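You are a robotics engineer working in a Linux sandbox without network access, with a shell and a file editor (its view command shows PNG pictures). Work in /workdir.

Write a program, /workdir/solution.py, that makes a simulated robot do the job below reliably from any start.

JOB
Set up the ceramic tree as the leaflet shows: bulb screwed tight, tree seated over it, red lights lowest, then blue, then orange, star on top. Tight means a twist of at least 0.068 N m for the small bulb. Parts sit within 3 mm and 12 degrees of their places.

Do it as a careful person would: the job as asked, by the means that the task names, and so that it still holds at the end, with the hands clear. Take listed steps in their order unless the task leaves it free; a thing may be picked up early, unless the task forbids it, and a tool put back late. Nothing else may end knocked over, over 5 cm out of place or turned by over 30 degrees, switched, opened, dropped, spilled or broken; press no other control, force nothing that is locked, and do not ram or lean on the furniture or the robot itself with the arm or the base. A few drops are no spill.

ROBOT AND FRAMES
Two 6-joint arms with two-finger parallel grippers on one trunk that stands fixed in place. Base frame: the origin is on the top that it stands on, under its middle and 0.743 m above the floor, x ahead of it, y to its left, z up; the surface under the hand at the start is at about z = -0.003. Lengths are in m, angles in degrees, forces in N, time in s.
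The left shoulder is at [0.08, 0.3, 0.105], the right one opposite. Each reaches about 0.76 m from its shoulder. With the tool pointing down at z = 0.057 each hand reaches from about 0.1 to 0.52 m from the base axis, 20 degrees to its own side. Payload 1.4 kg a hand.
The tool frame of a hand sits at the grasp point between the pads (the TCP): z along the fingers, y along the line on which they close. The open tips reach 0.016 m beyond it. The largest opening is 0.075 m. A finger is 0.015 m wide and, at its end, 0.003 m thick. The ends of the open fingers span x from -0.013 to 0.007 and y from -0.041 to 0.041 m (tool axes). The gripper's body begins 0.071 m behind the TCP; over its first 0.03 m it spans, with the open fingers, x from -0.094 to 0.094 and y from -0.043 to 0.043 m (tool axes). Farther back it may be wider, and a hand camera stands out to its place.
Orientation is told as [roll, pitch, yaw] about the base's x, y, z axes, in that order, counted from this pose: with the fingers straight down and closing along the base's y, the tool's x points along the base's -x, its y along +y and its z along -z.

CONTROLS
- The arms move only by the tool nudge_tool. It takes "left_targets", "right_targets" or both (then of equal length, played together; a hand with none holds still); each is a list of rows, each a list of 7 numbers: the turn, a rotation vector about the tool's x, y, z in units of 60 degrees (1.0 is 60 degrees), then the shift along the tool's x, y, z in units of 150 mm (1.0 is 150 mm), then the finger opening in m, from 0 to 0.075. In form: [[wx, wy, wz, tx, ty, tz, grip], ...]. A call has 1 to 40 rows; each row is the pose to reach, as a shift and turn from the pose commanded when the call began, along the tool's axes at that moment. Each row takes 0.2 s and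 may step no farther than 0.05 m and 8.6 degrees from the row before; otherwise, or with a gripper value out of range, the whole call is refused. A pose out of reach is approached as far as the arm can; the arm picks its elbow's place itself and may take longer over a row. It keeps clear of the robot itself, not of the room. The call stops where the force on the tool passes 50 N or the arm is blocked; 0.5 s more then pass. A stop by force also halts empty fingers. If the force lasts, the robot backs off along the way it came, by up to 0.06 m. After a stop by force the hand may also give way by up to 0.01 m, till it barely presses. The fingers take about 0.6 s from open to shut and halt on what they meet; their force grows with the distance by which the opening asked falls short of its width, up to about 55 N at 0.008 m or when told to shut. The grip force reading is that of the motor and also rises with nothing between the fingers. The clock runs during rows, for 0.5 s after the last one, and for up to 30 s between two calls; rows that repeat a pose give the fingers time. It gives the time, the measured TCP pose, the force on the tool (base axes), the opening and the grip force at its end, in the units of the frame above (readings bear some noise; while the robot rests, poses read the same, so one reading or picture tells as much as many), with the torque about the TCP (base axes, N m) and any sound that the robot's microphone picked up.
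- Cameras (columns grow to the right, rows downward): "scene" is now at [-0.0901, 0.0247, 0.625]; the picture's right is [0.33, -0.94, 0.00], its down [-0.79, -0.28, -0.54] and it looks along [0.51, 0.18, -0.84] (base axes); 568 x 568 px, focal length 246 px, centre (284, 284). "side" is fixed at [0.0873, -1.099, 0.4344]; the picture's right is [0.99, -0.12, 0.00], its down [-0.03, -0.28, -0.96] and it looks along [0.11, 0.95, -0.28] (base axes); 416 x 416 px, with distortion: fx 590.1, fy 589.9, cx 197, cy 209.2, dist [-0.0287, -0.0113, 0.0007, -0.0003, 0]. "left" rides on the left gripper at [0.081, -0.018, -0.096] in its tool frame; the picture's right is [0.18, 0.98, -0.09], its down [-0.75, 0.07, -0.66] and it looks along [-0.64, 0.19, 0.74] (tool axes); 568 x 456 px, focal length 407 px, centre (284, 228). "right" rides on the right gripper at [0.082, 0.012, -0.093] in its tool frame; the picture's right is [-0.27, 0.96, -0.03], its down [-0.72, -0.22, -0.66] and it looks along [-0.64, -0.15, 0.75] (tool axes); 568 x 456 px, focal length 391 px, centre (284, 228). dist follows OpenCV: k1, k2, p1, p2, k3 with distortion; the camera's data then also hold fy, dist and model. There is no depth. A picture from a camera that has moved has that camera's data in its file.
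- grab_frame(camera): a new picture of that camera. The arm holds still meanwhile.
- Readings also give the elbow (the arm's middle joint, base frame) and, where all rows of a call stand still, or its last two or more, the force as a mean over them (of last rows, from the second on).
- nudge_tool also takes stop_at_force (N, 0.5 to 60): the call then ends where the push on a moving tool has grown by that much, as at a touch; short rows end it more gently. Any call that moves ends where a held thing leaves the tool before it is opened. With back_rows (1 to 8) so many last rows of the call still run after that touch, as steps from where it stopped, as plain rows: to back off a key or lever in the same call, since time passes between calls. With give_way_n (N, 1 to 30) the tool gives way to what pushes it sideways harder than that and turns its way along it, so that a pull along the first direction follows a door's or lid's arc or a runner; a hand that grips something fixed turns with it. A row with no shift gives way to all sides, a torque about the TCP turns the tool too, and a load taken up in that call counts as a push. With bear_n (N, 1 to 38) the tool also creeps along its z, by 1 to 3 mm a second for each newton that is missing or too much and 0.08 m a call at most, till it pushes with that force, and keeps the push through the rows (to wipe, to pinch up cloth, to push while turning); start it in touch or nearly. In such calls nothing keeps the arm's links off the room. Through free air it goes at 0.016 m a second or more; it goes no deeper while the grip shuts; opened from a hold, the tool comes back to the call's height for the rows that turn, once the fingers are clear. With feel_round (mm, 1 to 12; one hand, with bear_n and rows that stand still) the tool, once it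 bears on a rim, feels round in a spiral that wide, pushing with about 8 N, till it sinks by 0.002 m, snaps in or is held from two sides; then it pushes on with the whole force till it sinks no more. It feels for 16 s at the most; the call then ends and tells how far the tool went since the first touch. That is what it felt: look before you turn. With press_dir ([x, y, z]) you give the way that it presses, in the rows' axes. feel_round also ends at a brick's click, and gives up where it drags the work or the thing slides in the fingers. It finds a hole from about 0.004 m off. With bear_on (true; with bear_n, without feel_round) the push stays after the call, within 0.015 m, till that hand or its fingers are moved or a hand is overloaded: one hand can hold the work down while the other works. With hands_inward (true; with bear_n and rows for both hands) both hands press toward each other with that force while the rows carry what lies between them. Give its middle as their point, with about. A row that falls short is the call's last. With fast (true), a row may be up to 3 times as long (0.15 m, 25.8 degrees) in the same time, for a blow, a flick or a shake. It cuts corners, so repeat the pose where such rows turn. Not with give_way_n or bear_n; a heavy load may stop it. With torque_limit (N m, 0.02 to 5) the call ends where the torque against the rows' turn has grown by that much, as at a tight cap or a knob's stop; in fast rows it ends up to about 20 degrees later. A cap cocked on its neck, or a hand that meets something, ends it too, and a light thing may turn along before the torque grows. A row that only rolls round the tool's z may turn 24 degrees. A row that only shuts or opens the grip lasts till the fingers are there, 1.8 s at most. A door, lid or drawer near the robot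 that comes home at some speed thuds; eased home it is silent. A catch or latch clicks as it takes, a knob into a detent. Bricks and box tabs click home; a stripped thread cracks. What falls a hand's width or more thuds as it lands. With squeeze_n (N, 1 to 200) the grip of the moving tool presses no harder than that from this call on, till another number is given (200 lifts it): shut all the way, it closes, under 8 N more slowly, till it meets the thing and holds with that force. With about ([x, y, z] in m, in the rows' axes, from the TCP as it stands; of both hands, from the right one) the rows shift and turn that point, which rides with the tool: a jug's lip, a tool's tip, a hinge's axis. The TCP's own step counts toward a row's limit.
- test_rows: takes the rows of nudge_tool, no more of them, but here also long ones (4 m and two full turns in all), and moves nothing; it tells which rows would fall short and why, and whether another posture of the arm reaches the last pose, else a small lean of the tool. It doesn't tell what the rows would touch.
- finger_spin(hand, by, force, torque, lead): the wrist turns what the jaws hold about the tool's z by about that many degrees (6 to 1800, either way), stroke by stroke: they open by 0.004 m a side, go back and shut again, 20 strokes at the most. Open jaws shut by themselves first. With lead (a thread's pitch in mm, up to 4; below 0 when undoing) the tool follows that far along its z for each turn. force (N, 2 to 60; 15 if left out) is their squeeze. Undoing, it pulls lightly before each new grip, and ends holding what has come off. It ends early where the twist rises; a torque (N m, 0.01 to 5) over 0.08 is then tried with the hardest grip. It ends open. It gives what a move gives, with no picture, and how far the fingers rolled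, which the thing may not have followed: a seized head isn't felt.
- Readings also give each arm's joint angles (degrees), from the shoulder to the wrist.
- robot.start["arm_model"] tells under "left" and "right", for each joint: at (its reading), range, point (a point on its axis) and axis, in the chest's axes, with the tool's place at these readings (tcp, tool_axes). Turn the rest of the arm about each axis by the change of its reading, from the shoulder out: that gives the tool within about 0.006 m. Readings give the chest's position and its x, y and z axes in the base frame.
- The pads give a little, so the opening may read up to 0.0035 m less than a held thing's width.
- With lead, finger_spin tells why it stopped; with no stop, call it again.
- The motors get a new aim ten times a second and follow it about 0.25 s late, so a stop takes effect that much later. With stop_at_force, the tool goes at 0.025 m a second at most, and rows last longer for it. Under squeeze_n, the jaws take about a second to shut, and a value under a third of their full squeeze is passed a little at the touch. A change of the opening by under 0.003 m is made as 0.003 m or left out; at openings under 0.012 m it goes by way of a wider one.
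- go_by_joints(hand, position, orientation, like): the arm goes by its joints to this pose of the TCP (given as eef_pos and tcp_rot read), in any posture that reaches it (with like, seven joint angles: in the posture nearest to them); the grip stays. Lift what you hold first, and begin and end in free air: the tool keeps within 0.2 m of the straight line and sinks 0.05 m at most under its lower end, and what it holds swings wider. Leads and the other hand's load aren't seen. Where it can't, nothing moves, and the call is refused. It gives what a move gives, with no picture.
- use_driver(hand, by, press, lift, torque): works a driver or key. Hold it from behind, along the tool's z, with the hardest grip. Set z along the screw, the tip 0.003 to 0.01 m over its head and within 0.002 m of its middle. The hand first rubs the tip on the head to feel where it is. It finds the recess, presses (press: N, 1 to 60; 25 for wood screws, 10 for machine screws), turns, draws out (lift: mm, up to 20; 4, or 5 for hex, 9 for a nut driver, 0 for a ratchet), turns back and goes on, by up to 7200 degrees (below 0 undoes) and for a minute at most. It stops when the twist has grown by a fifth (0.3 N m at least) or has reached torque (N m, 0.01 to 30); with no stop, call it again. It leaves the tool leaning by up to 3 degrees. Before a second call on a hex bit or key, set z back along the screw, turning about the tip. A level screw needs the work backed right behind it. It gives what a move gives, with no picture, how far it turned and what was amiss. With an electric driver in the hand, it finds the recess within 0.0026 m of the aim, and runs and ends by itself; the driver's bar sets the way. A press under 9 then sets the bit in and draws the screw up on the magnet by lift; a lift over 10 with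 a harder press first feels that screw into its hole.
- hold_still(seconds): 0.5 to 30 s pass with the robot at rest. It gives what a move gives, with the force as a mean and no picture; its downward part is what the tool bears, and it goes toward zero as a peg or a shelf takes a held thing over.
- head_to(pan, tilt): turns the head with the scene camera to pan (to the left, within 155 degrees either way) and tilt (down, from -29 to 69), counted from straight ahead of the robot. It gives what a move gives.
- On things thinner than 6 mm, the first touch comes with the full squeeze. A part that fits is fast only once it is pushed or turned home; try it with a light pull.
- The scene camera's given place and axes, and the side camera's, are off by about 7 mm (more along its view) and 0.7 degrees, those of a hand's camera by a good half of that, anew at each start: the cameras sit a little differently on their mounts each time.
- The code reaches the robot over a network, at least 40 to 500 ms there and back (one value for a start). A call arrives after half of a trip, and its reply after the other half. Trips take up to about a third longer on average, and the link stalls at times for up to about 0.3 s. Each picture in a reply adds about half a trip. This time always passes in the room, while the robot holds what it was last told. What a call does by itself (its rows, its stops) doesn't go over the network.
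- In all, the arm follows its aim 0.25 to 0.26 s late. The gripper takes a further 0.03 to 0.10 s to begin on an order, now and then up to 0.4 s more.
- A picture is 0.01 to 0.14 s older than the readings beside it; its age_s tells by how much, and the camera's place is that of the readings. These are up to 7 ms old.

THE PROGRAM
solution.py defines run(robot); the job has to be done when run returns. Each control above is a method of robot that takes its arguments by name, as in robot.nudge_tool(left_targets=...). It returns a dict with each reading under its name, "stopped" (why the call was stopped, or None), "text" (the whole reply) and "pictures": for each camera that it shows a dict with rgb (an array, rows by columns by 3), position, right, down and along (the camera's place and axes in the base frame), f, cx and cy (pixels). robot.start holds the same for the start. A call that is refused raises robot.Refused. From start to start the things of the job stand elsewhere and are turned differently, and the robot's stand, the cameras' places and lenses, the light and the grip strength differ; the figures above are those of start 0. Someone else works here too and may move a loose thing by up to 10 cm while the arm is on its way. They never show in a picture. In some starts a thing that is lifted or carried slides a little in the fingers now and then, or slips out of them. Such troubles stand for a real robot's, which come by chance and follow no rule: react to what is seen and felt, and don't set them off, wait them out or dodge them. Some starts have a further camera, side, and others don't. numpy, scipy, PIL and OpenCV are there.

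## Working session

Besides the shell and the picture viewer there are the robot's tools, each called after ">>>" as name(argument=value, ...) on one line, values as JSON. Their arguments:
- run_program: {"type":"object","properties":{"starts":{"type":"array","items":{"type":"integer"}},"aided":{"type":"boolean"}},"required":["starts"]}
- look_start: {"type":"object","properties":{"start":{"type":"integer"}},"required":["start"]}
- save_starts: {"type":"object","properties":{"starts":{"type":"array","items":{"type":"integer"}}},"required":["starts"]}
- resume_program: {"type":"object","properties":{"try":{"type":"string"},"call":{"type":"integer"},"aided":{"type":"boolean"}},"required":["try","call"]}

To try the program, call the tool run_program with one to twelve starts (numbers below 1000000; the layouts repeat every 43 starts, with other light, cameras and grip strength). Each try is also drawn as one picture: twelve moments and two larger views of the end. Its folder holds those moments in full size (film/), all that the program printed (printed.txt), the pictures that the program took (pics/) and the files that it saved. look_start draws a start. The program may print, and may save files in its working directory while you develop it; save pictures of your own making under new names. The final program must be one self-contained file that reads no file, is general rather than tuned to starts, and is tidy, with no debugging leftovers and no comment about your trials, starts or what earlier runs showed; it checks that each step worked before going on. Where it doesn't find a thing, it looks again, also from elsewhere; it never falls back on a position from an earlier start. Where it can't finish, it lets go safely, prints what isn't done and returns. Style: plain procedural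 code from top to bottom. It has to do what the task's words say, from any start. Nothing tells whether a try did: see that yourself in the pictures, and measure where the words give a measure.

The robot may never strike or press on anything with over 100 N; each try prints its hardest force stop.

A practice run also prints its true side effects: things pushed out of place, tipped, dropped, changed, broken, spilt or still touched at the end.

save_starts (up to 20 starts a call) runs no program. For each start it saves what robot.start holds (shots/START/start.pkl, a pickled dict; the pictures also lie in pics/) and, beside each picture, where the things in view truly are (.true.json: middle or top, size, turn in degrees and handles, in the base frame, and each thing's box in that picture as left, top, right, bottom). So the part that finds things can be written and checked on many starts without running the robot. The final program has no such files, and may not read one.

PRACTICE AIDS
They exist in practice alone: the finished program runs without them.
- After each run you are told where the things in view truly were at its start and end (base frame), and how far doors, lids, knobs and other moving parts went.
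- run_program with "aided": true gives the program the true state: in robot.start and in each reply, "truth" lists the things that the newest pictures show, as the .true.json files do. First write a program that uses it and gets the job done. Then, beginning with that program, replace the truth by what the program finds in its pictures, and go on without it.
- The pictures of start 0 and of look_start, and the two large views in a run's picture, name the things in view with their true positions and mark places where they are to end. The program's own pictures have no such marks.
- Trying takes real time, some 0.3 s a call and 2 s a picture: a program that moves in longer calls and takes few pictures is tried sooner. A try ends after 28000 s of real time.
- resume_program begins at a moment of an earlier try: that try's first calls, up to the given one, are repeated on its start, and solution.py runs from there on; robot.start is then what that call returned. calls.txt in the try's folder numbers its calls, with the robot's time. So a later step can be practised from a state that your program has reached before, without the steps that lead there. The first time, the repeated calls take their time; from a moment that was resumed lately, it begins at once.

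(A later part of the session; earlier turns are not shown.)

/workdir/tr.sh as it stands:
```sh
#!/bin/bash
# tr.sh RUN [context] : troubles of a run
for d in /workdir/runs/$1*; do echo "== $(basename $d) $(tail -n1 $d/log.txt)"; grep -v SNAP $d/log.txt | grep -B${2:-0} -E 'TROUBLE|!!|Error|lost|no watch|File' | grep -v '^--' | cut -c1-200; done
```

>>> run_program(starts=[86,89,92,93,96,97,100,102,103,104,105,106])

```text
start 86: the program ran to its end; ended at 1353 s after 854 calls; force stops 0; side effects: none; picture: runs/028_start86/film.png
truly, at the start (base frame, m): tree base middle [0.239, 0.14, 0.02], turned -154.0 degrees; ceramic tree middle [0.225, 0.349, 0.095], turned 28.0 degrees; peg light middle [0.24, -0.165, 0.023], turned -95.0 degrees; peg light middle [0.282, -0.119, 0.023], turned 138.0 degrees; peg light middle [0.409, -0.08, 0.018], turned -46.0 degrees; peg light middle [0.346, -0.237, 0.004], turned -175.0 degrees; peg light middle [0.308, -0.241, 0.004], turned 166.0 degrees; peg light middle [0.271, 0.033, 0.004], turned -179.0 degrees; peg light middle [0.261, -0.228, 0.004], turned 1.0 degrees; peg light middle [0.196, 0.021, 0.004], turned 5.0 degrees; peg light middle [0.232, -0.033, 0.023], turned -171.0 degrees; peg light middle [0.279, -0.074, 0.023], turned -20.0 degrees; peg light middle [0.417, -0.176, 0.018], turned 147.0 degrees; peg light middle [0.326, -0.116, 0.023], turned 163.0 degrees; star middle [0.379, -0.113, 0.035], turned 98.0 degrees; small bulb middle [0.374, -0.025, 0.03], turned 132.0 degrees
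truly, at the end (base frame, m): tree base middle [0.239, 0.139, 0.02], turned -154.0 degrees; ceramic tree middle [0.238, 0.14, 0.126], turned -66.0 degrees; peg light middle [0.169, 0.166, 0.058], turned 49.0 degrees; peg light middle [0.265, 0.21, 0.058], turned 51.0 degrees; peg light middle [0.308, 0.113, 0.058], turned -58.0 degrees; peg light middle [0.212, 0.07, 0.058], turned 100.0 degrees; peg light middle [0.183, 0.115, 0.105], turned -85.0 degrees; peg light middle [0.293, 0.164, 0.105], turned 43.0 degrees; peg light middle [0.263, 0.085, 0.105], turned 155.0 degrees; peg light middle [0.214, 0.195, 0.105], turned 138.0 degrees; peg light middle [0.28, 0.124, 0.152], turned -18.0 degrees; peg light middle [0.197, 0.155, 0.152], turned -5.0 degrees; peg light middle [0.222, 0.098, 0.152], turned -168.0 degrees; peg light middle [0.254, 0.181, 0.152], turned 77.0 degrees; star middle [0.239, 0.14, 0.245], turned 113.0 degrees; small bulb middle [0.239, 0.139, 0.057], turned -133.0 degrees
The tree is set up.

start 89: the program ran to its end; ended at 1596 s after 942 calls; force stops 0; side effects: none; picture: runs/028_start89/film.png
truly, at the start (base frame, m): tree base middle [0.299, 0.109, 0.019], turned -125.0 degrees; ceramic tree middle [0.428, 0.326, 0.089], turned 156.0 degrees; peg light middle [0.165, -0.219, 0.018], turned -167.0 degrees; peg light middle [0.22, -0.237, 0.018], turned -175.0 degrees; peg light middle [0.253, -0.019, 0.005], turned 155.0 degrees; peg light middle [0.236, 0.011, 0.005], turned 153.0 degrees; peg light middle [0.054, -0.15, 0.018], turned -142.0 degrees; peg light middle [0.193, -0.048, 0.022], turned 19.0 degrees; peg light middle [0.165, -0.175, 0.022], turned 173.0 degrees; peg light middle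 [0.253, -0.194, 0.018], turned 39.0 degrees; peg light middle [0.095, -0.132, 0.022], turned 50.0 degrees; peg light middle [0.172, -0.084, 0.022], turned -169.0 degrees; peg light middle [0.106, -0.181, 0.018], turned -152.0 degrees; peg light middle [0.139, 0.019, 0.018], turned 145.0 degrees; star middle [0.229, -0.165, 0.034], turned 59.0 degrees; small bulb middle [0.271, -0.095, 0.029], turned 34.0 degrees
truly, at the end (base frame, m): tree base middle [0.299, 0.108, 0.019], turned -125.0 degrees; ceramic tree middle [0.298, 0.108, 0.118], turned 144.0 degrees; peg light middle [0.287, 0.176, 0.055], turned 178.0 degrees; peg light middle [0.229, 0.097, 0.055], turned 41.0 degrees; peg light middle [0.366, 0.119, 0.055], turned 65.0 degrees; peg light middle [0.309, 0.04, 0.055], turned -101.0 degrees; peg light middle [0.253, 0.141, 0.098], turned -41.0 degrees; peg light middle [0.331, 0.153, 0.098], turned -92.0 degrees; peg light middle [0.343, 0.076, 0.098], turned 179.0 degrees; peg light middle [0.265, 0.063, 0.098], turned -14.0 degrees; peg light middle [0.304, 0.068, 0.142], turned 3.0 degrees; peg light middle [0.338, 0.114, 0.142], turned 15.0 degrees; peg light middle [0.258, 0.102, 0.142], turned -56.0 degrees; peg light middle [0.291, 0.149, 0.142], turned 142.0 degrees; star middle [0.298, 0.108, 0.229], turned 145.0 degrees; small bulb middle [0.299, 0.108, 0.054], turned -93.0 degrees
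The tree is set up.

start 92: the program ran to its end; ended at 1919 s after 1050 calls; force stops 0; side effects: none; picture: runs/028_start92/film.png
truly, at the start (base frame, m): tree base middle [0.224, 0.168, 0.02], turned -180.0 degrees; ceramic tree middle [0.34, 0.416, 0.09], turned 77.0 degrees; peg light middle [0.214, -0.079, 0.023], turned -21.0 degrees; peg light middle [0.235, -0.2, 0.018], turned -71.0 degrees; peg light middle [0.257, -0.004, 0.018], turned -110.0 degrees; peg light middle [0.25, -0.163, 0.023], turned 119.0 degrees; peg light middle [0.21, -0.161, 0.023], turned -117.0 degrees; peg light middle [0.257, -0.04, 0.023], turned 118.0 degrees; peg light middle [0.255, -0.081, 0.023], turned -153.0 degrees; peg light middle [0.207, -0.003, 0.018], turned -98.0 degrees; peg light middle [0.216, -0.038, 0.023], turned -38.0 degrees; peg light middle [0.343, -0.205, 0.018], turned 154.0 degrees; peg light middle [0.315, -0.005, 0.018], turned -11.0 degrees; peg light middle [0.291, -0.165, 0.023], turned -125.0 degrees; star middle [0.343, -0.126, 0.034], turned 87.0 degrees; small bulb middle [0.347, -0.045, 0.029], turned -24.0 degrees
truly, at the end (base frame, m): tree base middle [0.224, 0.169, 0.02], turned -179.0 degrees; ceramic tree middle [0.225, 0.169, 0.119], turned 3.0 degrees; peg light middle [0.271, 0.22, 0.055], turned -134.0 degrees; peg light middle [0.276, 0.122, 0.055], turned -12.0 degrees; peg light middle [0.178, 0.118, 0.055], turned -117.0 degrees; peg light middle [0.174, 0.216, 0.055], turned 17.0 degrees; peg light middle [0.222, 0.224, 0.099], turned -173.0 degrees; peg light middle [0.228, 0.114, 0.099], turned -3.0 degrees; peg light middle [0.169, 0.166, 0.099], turned -129.0 degrees; peg light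 middle [0.28, 0.172, 0.099], turned 5.0 degrees; peg light middle [0.254, 0.142, 0.143], turned 98.0 degrees; peg light middle [0.198, 0.139, 0.143], turned 113.0 degrees; peg light middle [0.194, 0.196, 0.143], turned 79.0 degrees; peg light middle [0.252, 0.199, 0.143], turned 12.0 degrees; star middle [0.224, 0.169, 0.229], turned 93.0 degrees; small bulb middle [0.224, 0.169, 0.055], turned 40.0 degrees
The tree is set up.

start 93: the program ran to its end; ended at 1462 s after 886 calls; force stops 0; side effects: none; picture: runs/028_start93/film.png
truly, at the start (base frame, m): tree base middle [0.361, 0.168, 0.019], turned 125.0 degrees; ceramic tree middle [0.308, 0.36, 0.089], turned -103.0 degrees; peg light middle [0.209, -0.051, 0.022], turned -126.0 degrees; peg light middle [0.249, -0.062, 0.022], turned 66.0 degrees; peg light middle [0.384, -0.049, 0.017], turned 49.0 degrees; peg light middle [0.251, 0.058, 0.017], turned 90.0 degrees; peg light middle [0.219, -0.012, 0.022], turned 76.0 degrees; peg light middle [0.304, 0.044, 0.017], turned -174.0 degrees; peg light middle [0.234, -0.134, 0.017], turned -19.0 degrees; peg light middle [0.229, 0.028, 0.022], turned 93.0 degrees; peg light middle [0.366, -0.113, 0.017], turned 168.0 degrees; peg light middle [0.221, 0.065, 0.017], turned 137.0 degrees; peg light middle [0.281, -0.152, 0.017], turned -4.0 degrees; peg light middle [0.323, -0.171, 0.004], turned 169.0 degrees; star middle [0.337, -0.084, 0.033], turned -62.0 degrees; small bulb middle [0.357, -0.004, 0.028], turned 152.0 degrees
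truly, at the end (base frame, m): tree base middle [0.361, 0.168, 0.019], turned 125.0 degrees; ceramic tree middle [0.361, 0.168, 0.118], turned -144.0 degrees; peg light middle [0.351, 0.099, 0.054], turned -86.0 degrees; peg light middle [0.43, 0.156, 0.054], turned -163.0 degrees; peg light middle [0.372, 0.236, 0.054], turned 0.0 degrees; peg light middle [0.293, 0.179, 0.054], turned 171.0 degrees; peg light middle [0.329, 0.212, 0.098], turned 112.0 degrees; peg light middle [0.406, 0.2, 0.098], turned 21.0 degrees; peg light middle [0.394, 0.123, 0.098], turned 59.0 degrees; peg light middle [0.317, 0.135, 0.098], turned -2.0 degrees; peg light middle [0.355, 0.127, 0.142], turned 40.0 degrees; peg light middle [0.368, 0.208, 0.142], turned 170.0 degrees; peg light middle [0.321, 0.174, 0.142], turned 84.0 degrees; peg light middle [0.402, 0.161, 0.142], turned -57.0 degrees; star middle [0.362, 0.168, 0.229], turned -54.0 degrees; small bulb middle [0.361, 0.168, 0.054], turned -166.0 degrees
The tree is set up.

start 96: the program ran to its end; ended at 1895 s after 950 calls; force stops 0; side effects: none; picture: runs/028_start96/film.png
truly, at the start (base frame, m): tree base middle [0.306, 0.176, 0.02], turned 66.0 degrees; ceramic tree middle [0.394, 0.333, 0.093], turned -78.0 degrees; peg light middle [0.215, 0.08, 0.004], turned 164.0 degrees; peg light middle [0.313, -0.145, 0.023], turned -12.0 degrees; peg light middle [0.262, -0.188, 0.004], turned -9.0 degrees; peg light middle [0.352, -0.146, 0.018], turned -57.0 degrees; peg light middle [0.229, -0.126, 0.023], turned -47.0 degrees; peg light middle [0.238, -0.084, 0.023], turned -163.0 degrees; peg light middle [0.28, -0.094, 0.023], turned -32.0 degrees; peg light middle [0.191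, -0.195, 0.004], turned 169.0 degrees; peg light middle [0.196, -0.075, 0.023], turned -12.0 degrees; peg light middle [0.332, -0.061, 0.023], turned 173.0 degrees; peg light middle [0.147, -0.021, 0.004], turned -103.0 degrees; peg light middle [0.184, 0.02, 0.018], turned -143.0 degrees; star middle [0.301, 0.0, 0.035], turned 144.0 degrees; small bulb middle [0.217, 0.019, 0.029], turned 61.0 degrees
truly, at the end (base frame, m): tree base middle [0.306, 0.176, 0.02], turned 66.0 degrees; ceramic tree middle [0.306, 0.175, 0.124], turned -114.0 degrees; peg light middle [0.374, 0.202, 0.057], turned -56.0 degrees; peg light middle [0.333, 0.107, 0.057], turned 2.0 degrees; peg light middle [0.238, 0.149, 0.057], turned 74.0 degrees; peg light middle [0.28, 0.243, 0.057], turned -119.0 degrees; peg light middle [0.253, 0.199, 0.103], turned 9.0 degrees; peg light middle [0.33, 0.228, 0.103], turned 84.0 degrees; peg light middle [0.283, 0.121, 0.103], turned -169.0 degrees; peg light middle [0.36, 0.152, 0.103], turned 36.0 degrees; peg light middle [0.266, 0.16, 0.149], turned 9.0 degrees; peg light middle [0.322, 0.135, 0.149], turned -113.0 degrees; peg light middle [0.347, 0.191, 0.149], turned -35.0 degrees; peg light middle [0.291, 0.216, 0.149], turned -169.0 degrees; star middle [0.307, 0.175, 0.24], turned 156.0 degrees; small bulb middle [0.306, 0.176, 0.056], turned -89.0 degrees
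The tree is set up.

start 97: the program ran to its end; ended at 1253 s after 707 calls; force stops 0; side effects: none; picture: runs/028_start97/film.png
truly, at the start (base frame, m): tree base middle [0.254, 0.212, 0.016], turned -33.0 degrees; ceramic tree middle [0.276, 0.494, 0.084], turned -160.0 degrees; peg light middle [0.175, -0.081, 0.019], turned -67.0 degrees; peg light middle [0.218, -0.044, 0.019], turned -70.0 degrees; peg light middle [0.316, -0.128, 0.014], turned 163.0 degrees; peg light middle [0.215, -0.084, 0.019], turned 27.0 degrees; peg light middle [0.181, -0.001, 0.019], turned 66.0 degrees; peg light middle [0.342, -0.051, 0.014], turned 170.0 degrees; peg light middle [0.337, -0.09, 0.014], turned 10.0 degrees; peg light middle [0.25, -0.144, 0.014], turned -174.0 degrees; peg light middle [0.184, 0.039, 0.019], turned -70.0 degrees; peg light middle [0.14, 0.075, 0.014], turned -126.0 degrees; peg light middle [0.28, 0.064, 0.014], turned -56.0 degrees; peg light middle [0.164, -0.117, 0.014], turned -174.0 degrees; star middle [0.307, -0.05, 0.03], turned -118.0 degrees; small bulb middle [0.313, 0.03, 0.025], turned -138.0 degrees
truly, at the end (base frame, m): tree base middle [0.252, 0.211, 0.016], turned -36.0 degrees; ceramic tree middle [0.253, 0.211, 0.113], turned 144.0 degrees; peg light middle [0.186, 0.2, 0.05], turned 161.0 degrees; peg light middle [0.32, 0.222, 0.05], turned -76.0 degrees; peg light middle [0.264, 0.144, 0.05], turned 179.0 degrees; peg light middle [0.242, 0.279, 0.05], turned -8.0 degrees; peg light middle [0.221, 0.167, 0.093], turned 58.0 degrees; peg light middle [0.297, 0.179, 0.093], turned 175.0 degrees; peg light middle [0.285, 0.256, 0.093], turned 23.0 degrees; peg light middle [0.208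, 0.243, 0.093], turned 88.0 degrees; peg light middle [0.259, 0.172, 0.136], turned -163.0 degrees; peg light middle [0.246, 0.251, 0.136], turned -154.0 degrees; peg light middle [0.213, 0.205, 0.136], turned -102.0 degrees; peg light middle [0.292, 0.218, 0.136], turned -63.0 degrees; star middle [0.253, 0.211, 0.221], turned -36.0 degrees; small bulb middle [0.252, 0.211, 0.05], turned 21.0 degrees
The tree is set up.

start 100: the program ran to its end; ended at 1795 s after 961 calls; force stops 0; side effects: none; picture: runs/028_start100/film.png
truly, at the start (base frame, m): tree base middle [0.288, 0.15, 0.021], turned -164.0 degrees; ceramic tree middle [0.303, 0.419, 0.095], turned -123.0 degrees; peg light middle [0.291, -0.008, 0.024], turned 148.0 degrees; peg light middle [0.335, -0.207, 0.006], turned 2.0 degrees; peg light middle [0.293, -0.051, 0.024], turned 16.0 degrees; peg light middle [0.205, -0.01, 0.024], turned 55.0 degrees; peg light middle [0.394, -0.098, 0.006], turned 88.0 degrees; peg light middle [0.277, 0.06, 0.006], turned 40.0 degrees; peg light middle [0.251, -0.139, 0.024], turned 80.0 degrees; peg light middle [0.233, -0.209, 0.006], turned -179.0 degrees; peg light middle [0.208, -0.141, 0.024], turned 162.0 degrees; peg light middle [0.303, -0.212, 0.006], turned 180.0 degrees; peg light middle [0.295, -0.138, 0.024], turned 49.0 degrees; peg light middle [0.414, -0.139, 0.006], turned 91.0 degrees; star middle [0.346, -0.094, 0.036], turned 87.0 degrees; small bulb middle [0.344, -0.007, 0.031], turned -105.0 degrees
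truly, at the end (base frame, m): tree base middle [0.288, 0.15, 0.021], turned -164.0 degrees; ceramic tree middle [0.288, 0.15, 0.126], turned -164.0 degrees; peg light middle [0.253, 0.086, 0.059], turned 38.0 degrees; peg light middle [0.224, 0.185, 0.059], turned 121.0 degrees; peg light middle [0.352, 0.114, 0.059], turned -30.0 degrees; peg light middle [0.324, 0.214, 0.059], turned 105.0 degrees; peg light middle [0.272, 0.206, 0.105], turned 103.0 degrees; peg light middle [0.304, 0.093, 0.105], turned 94.0 degrees; peg light middle [0.345, 0.166, 0.105], turned -155.0 degrees; peg light middle [0.232, 0.133, 0.105], turned -100.0 degrees; peg light middle [0.25, 0.171, 0.152], turned 136.0 degrees; peg light middle [0.326, 0.129, 0.152], turned 62.0 degrees; peg light middle [0.309, 0.188, 0.152], turned 44.0 degrees; peg light middle [0.267, 0.111, 0.152], turned 108.0 degrees; star middle [0.288, 0.15, 0.243], turned 106.0 degrees; small bulb middle [0.288, 0.15, 0.058], turned 102.0 degrees
The tree is set up.

start 102: the program ran to its end; ended at 1201 s after 767 calls; force stops 0; side effects: none; picture: runs/028_start102/film.png
truly, at the start (base frame, m): tree base middle [0.284, 0.246, 0.014], turned 136.0 degrees; ceramic tree middle [0.205, 0.495, 0.086], turned -97.0 degrees; peg light middle [0.208, 0.106, 0.012], turned -39.0 degrees; peg light middle [0.415, -0.058, 0.012], turned -123.0 degrees; peg light middle [0.326, 0.048, 0.017], turned 161.0 degrees; peg light middle [0.3, -0.043, 0.017], turned -72.0 degrees; peg light middle [0.285, 0.041, 0.017], turned -62.0 degrees; peg light middle [0.277, 0.082, 0.017], turned 124.0 degrees; peg light middle [0.283, 0.121, 0.012], turned 158.0 degrees; peg light middle [0.362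, 0.133, 0.012], turned 4.0 degrees; peg light middle [0.258, -0.05, 0.017], turned -151.0 degrees; peg light middle [0.243, 0.033, 0.017], turned -162.0 degrees; peg light middle [0.319, 0.09, 0.017], turned -158.0 degrees; peg light middle [0.326, -0.072, 0.012], turned -129.0 degrees; star middle [0.384, 0.016, 0.028], turned -39.0 degrees; small bulb middle [0.369, 0.099, 0.023], turned 33.0 degrees
truly, at the end (base frame, m): tree base middle [0.284, 0.246, 0.014], turned 136.0 degrees; ceramic tree middle [0.285, 0.246, 0.116], turned -134.0 degrees; peg light middle [0.214, 0.245, 0.05], turned -93.0 degrees; peg light middle [0.286, 0.174, 0.05], turned -132.0 degrees; peg light middle [0.284, 0.318, 0.05], turned 34.0 degrees; peg light middle [0.357, 0.247, 0.05], turned -89.0 degrees; peg light middle [0.325, 0.287, 0.095], turned 63.0 degrees; peg light middle [0.326, 0.206, 0.095], turned 111.0 degrees; peg light middle [0.245, 0.205, 0.095], turned 126.0 degrees; peg light middle [0.244, 0.286, 0.095], turned -94.0 degrees; peg light middle [0.243, 0.245, 0.141], turned -149.0 degrees; peg light middle [0.284, 0.288, 0.141], turned -174.0 degrees; peg light middle [0.327, 0.246, 0.141], turned -19.0 degrees; peg light middle [0.286, 0.204, 0.141], turned -168.0 degrees; star middle [0.286, 0.246, 0.23], turned -45.0 degrees; small bulb middle [0.284, 0.246, 0.05], turned -5.0 degrees
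The tree is set up.

start 103: the program ran to its end; ended at 1472 s after 892 calls; force stops 0; side effects: none; picture: runs/028_start103/film.png
truly, at the start (base frame, m): tree base middle [0.333, 0.203, 0.019], turned -59.0 degrees; ceramic tree middle [0.557, 0.305, 0.09], turned -86.0 degrees; peg light middle [0.207, 0.012, 0.022], turned 112.0 degrees; peg light middle [0.214, -0.153, 0.017], turned 102.0 degrees; peg light middle [0.327, -0.007, 0.017], turned 121.0 degrees; peg light middle [0.262, -0.111, 0.017], turned -51.0 degrees; peg light middle [0.24, 0.143, 0.004], turned 138.0 degrees; peg light middle [0.239, 0.04, 0.022], turned 11.0 degrees; peg light middle [0.21, 0.071, 0.022], turned 78.0 degrees; peg light middle [0.148, 0.015, 0.022], turned -160.0 degrees; peg light middle [0.173, -0.126, 0.017], turned -128.0 degrees; peg light middle [0.173, -0.076, 0.022], turned 21.0 degrees; peg light middle [0.296, 0.083, 0.004], turned -49.0 degrees; peg light middle [0.136, -0.088, 0.017], turned 106.0 degrees; star middle [0.238, -0.085, 0.033], turned 169.0 degrees; small bulb middle [0.301, -0.029, 0.028], turned -63.0 degrees
truly, at the end (base frame, m): tree base middle [0.333, 0.203, 0.019], turned -59.0 degrees; ceramic tree middle [0.333, 0.202, 0.121], turned -60.0 degrees; peg light middle [0.351, 0.271, 0.055], turned -21.0 degrees; peg light middle [0.315, 0.133, 0.055], turned 65.0 degrees; peg light middle [0.402, 0.184, 0.055], turned 93.0 degrees; peg light middle [0.265, 0.22, 0.055], turned -138.0 degrees; peg light middle [0.305, 0.251, 0.1], turned -20.0 degrees; peg light middle [0.362, 0.153, 0.1], turned 35.0 degrees; peg light middle [0.383, 0.231, 0.1], turned 147.0 degrees; peg light middle [0.284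, 0.173, 0.1], turned 45.0 degrees; peg light middle [0.292, 0.213, 0.145], turned -8.0 degrees; peg light middle [0.374, 0.191, 0.145], turned -176.0 degrees; peg light middle [0.344, 0.243, 0.145], turned 142.0 degrees; peg light middle [0.322, 0.162, 0.145], turned 146.0 degrees; star middle [0.333, 0.203, 0.234], turned 120.0 degrees; small bulb middle [0.333, 0.203, 0.055], turned 8.0 degrees
The tree is set up.

start 104: the program ran to its end; ended at 1607 s after 1002 calls; force stops 0; side effects: none; picture: runs/028_start104/film.png
truly, at the start (base frame, m): tree base middle [0.255, 0.207, 0.017], turned 15.0 degrees; ceramic tree middle [0.284, 0.387, 0.085], turned -93.0 degrees; peg light middle [0.282, -0.049, 0.02], turned -131.0 degrees; peg light middle [0.282, -0.089, 0.02], turned -112.0 degrees; peg light middle [0.336, 0.027, 0.016], turned 1.0 degrees; peg light middle [0.349, -0.169, 0.016], turned 22.0 degrees; peg light middle [0.201, 0.02, 0.016], turned 16.0 degrees; peg light middle [0.288, -0.161, 0.016], turned 119.0 degrees; peg light middle [0.297, 0.026, 0.016], turned 151.0 degrees; peg light middle [0.243, -0.009, 0.02], turned 24.0 degrees; peg light middle [0.242, -0.128, 0.02], turned -146.0 degrees; peg light middle [0.401, -0.149, 0.016], turned 154.0 degrees; peg light middle [0.408, -0.065, 0.016], turned -18.0 degrees; star middle [0.37, -0.089, 0.031], turned -145.0 degrees; small bulb middle [0.371, -0.01, 0.026], turned -97.0 degrees; tree leaflet middle [0.573, 0.244, 0.13], turned -90.0 degrees
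truly, at the end (base frame, m): tree base middle [0.253, 0.205, 0.017], turned 12.0 degrees; ceramic tree middle [0.254, 0.204, 0.114], turned -168.0 degrees; peg light middle [0.198, 0.241, 0.052], turned -78.0 degrees; peg light middle [0.29, 0.26, 0.052], turned 136.0 degrees; peg light middle [0.31, 0.167, 0.052], turned 83.0 degrees; peg light middle [0.217, 0.148, 0.052], turned 6.0 degrees; peg light middle [0.306, 0.215, 0.094], turned 95.0 degrees; peg light middle [0.243, 0.257, 0.094], turned 146.0 degrees; peg light middle [0.264, 0.151, 0.094], turned 174.0 degrees; peg light middle [0.201, 0.193, 0.094], turned 105.0 degrees; peg light middle [0.287, 0.182, 0.137], turned 157.0 degrees; peg light middle [0.275, 0.237, 0.137], turned 11.0 degrees; peg light middle [0.232, 0.171, 0.137], turned -140.0 degrees; peg light middle [0.221, 0.226, 0.137], turned 21.0 degrees; star middle [0.254, 0.204, 0.221], turned -80.0 degrees; small bulb middle [0.253, 0.205, 0.051], turned 163.0 degrees
Mishap: the fingers don't get round the orange
Mishap: the left arm was stopped on its way
Mishap: the star is not seen where it was
Mishap: the star is not seen where it was
Mishap: the star is not seen where it was
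The tree is set up.

start 105: the program ran to its end; ended at 2368 s after 1305 calls; force stops 0; side effects: none; picture: runs/028_start105/film.png
truly, at the start (base frame, m): tree base middle [0.252, 0.127, 0.019], turned -42.0 degrees; ceramic tree middle [0.252, 0.366, 0.092], turned 128.0 degrees; peg light middle [0.199, -0.058, 0.022], turned -157.0 degrees; peg light middle [0.284, -0.062, 0.022], turned -123.0 degrees; peg light middle [0.255, 0.002, 0.004], turned -173.0 degrees; peg light middle [0.241, -0.06, 0.022], turned 121.0 degrees; peg light middle [0.185, -0.218, 0.017], turned 176.0 degrees; peg light middle [0.235, -0.188, 0.022], turned -17.0 degrees; peg light middle [0.358, -0.22, 0.017], turned -105.0 degrees; peg light middle [0.215, -0.221, 0.017], turned -167.0 degrees; peg light middle [0.32, -0.248, 0.004], turned 176.0 degrees; peg light middle [0.364, -0.125, 0.017], turned 91.0 degrees; peg light middle [0.237, -0.145, 0.022], turned 80.0 degrees; peg light middle [0.206, -0.025, 0.017], turned 176.0 degrees; star middle [0.331, -0.15, 0.034], turned 12.0 degrees; small bulb middle [0.335, -0.065, 0.029], turned -96.0 degrees
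truly, at the end (base frame, m): tree base middle [0.252, 0.127, 0.019], turned -42.0 degrees; ceramic tree middle [0.253, 0.126, 0.122], turned 47.0 degrees; peg light middle [0.181, 0.124, 0.056], turned -170.0 degrees; peg light middle [0.325, 0.13, 0.056], turned -141.0 degrees; peg light middle [0.25, 0.198, 0.056], turned 36.0 degrees; peg light middle [0.256, 0.055, 0.056], turned 46.0 degrees; peg light middle [0.296, 0.087, 0.101], turned 3.0 degrees; peg light middle [0.292, 0.169, 0.101], turned -116.0 degrees; peg light middle [0.214, 0.084, 0.101], turned 110.0 degrees; peg light middle [0.21, 0.166, 0.101], turned 40.0 degrees; peg light middle [0.211, 0.125, 0.147], turned -73.0 degrees; peg light middle [0.252, 0.169, 0.147], turned 127.0 degrees; peg light middle [0.296, 0.128, 0.147], turned 132.0 degrees; peg light middle [0.255, 0.084, 0.147], turned 134.0 degrees; star middle [0.254, 0.126, 0.237], turned -42.0 degrees; small bulb middle [0.252, 0.127, 0.055], turned 138.0 degrees
Mishap: the red is not seen where it was
Mishap: the blue has moved
Mishap: the blue has moved
Mishap: the orange is not seen where it was
The tree is set up.

start 106: the program ran to its end; ended at 1669 s after 915 calls; force stops 0; side effects: none; picture: runs/028_start106/film.png
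truly, at the start (base frame, m): tree base middle [0.229, 0.173, 0.012], turned 42.0 degrees; ceramic tree middle [0.265, 0.396, 0.085], turned 38.0 degrees; peg light middle [0.265, -0.104, 0.015], turned 42.0 degrees; peg light middle [0.316, -0.137, 0.015], turned -138.0 degrees; peg light middle [0.341, -0.045, 0.015], turned -55.0 degrees; peg light middle [0.382, -0.225, -0.003], turned 8.0 degrees; peg light middle [0.349, -0.087, 0.015], turned 173.0 degrees; peg light middle [0.403, 0.003, 0.01], turned -70.0 degrees; peg light middle [0.346, -0.246, -0.003], turned -165.0 degrees; peg light middle [0.288, -0.254, -0.003], turned -168.0 degrees; peg light middle [0.502, -0.164, -0.003], turned 94.0 degrees; peg light middle [0.196, -0.077, -0.003], turned 100.0 degrees; peg light middle [0.257, -0.062, 0.015], turned -108.0 degrees; peg light middle [0.315, 0.015, -0.003], turned 13.0 degrees; star middle [0.409, -0.118, 0.027], turned 102.0 degrees; small bulb middle [0.392, -0.034, 0.022], turned -17.0 degrees
truly, at the end (base frame, m): tree base middle [0.23, 0.173, 0.012], turned 42.0 degrees; ceramic tree middle [0.23, 0.173, 0.116], turned -48.0 degrees; peg light middle [0.302, 0.17, 0.049], turned -109.0 degrees; peg light middle [0.233, 0.246, 0.049], turned -142.0 degrees; peg light middle [0.158, 0.177, 0.049], turned 104.0 degrees; peg light middle [0.226, 0.101, 0.049], turned 156.0 degrees; peg light middle [0.191, 0.216, 0.095], turned -53.0 degrees; peg light middle [0.273, 0.213, 0.095], turned 83.0 degrees; peg light middle [0.187, 0.134, 0.095], turned -70.0 degrees; peg light middle [0.269, 0.13, 0.095], turned 36.0 degrees; peg light middle [0.273, 0.171, 0.141], turned 137.0 degrees; peg light middle [0.232, 0.216, 0.141], turned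 152.0 degrees; peg light middle [0.187, 0.175, 0.141], turned 32.0 degrees; peg light middle [0.228, 0.13, 0.141], turned -52.0 degrees; star middle [0.23, 0.173, 0.232], turned 131.0 degrees; small bulb middle [0.23, 0.173, 0.049], turned -130.0 degrees
The tree is set up.
```

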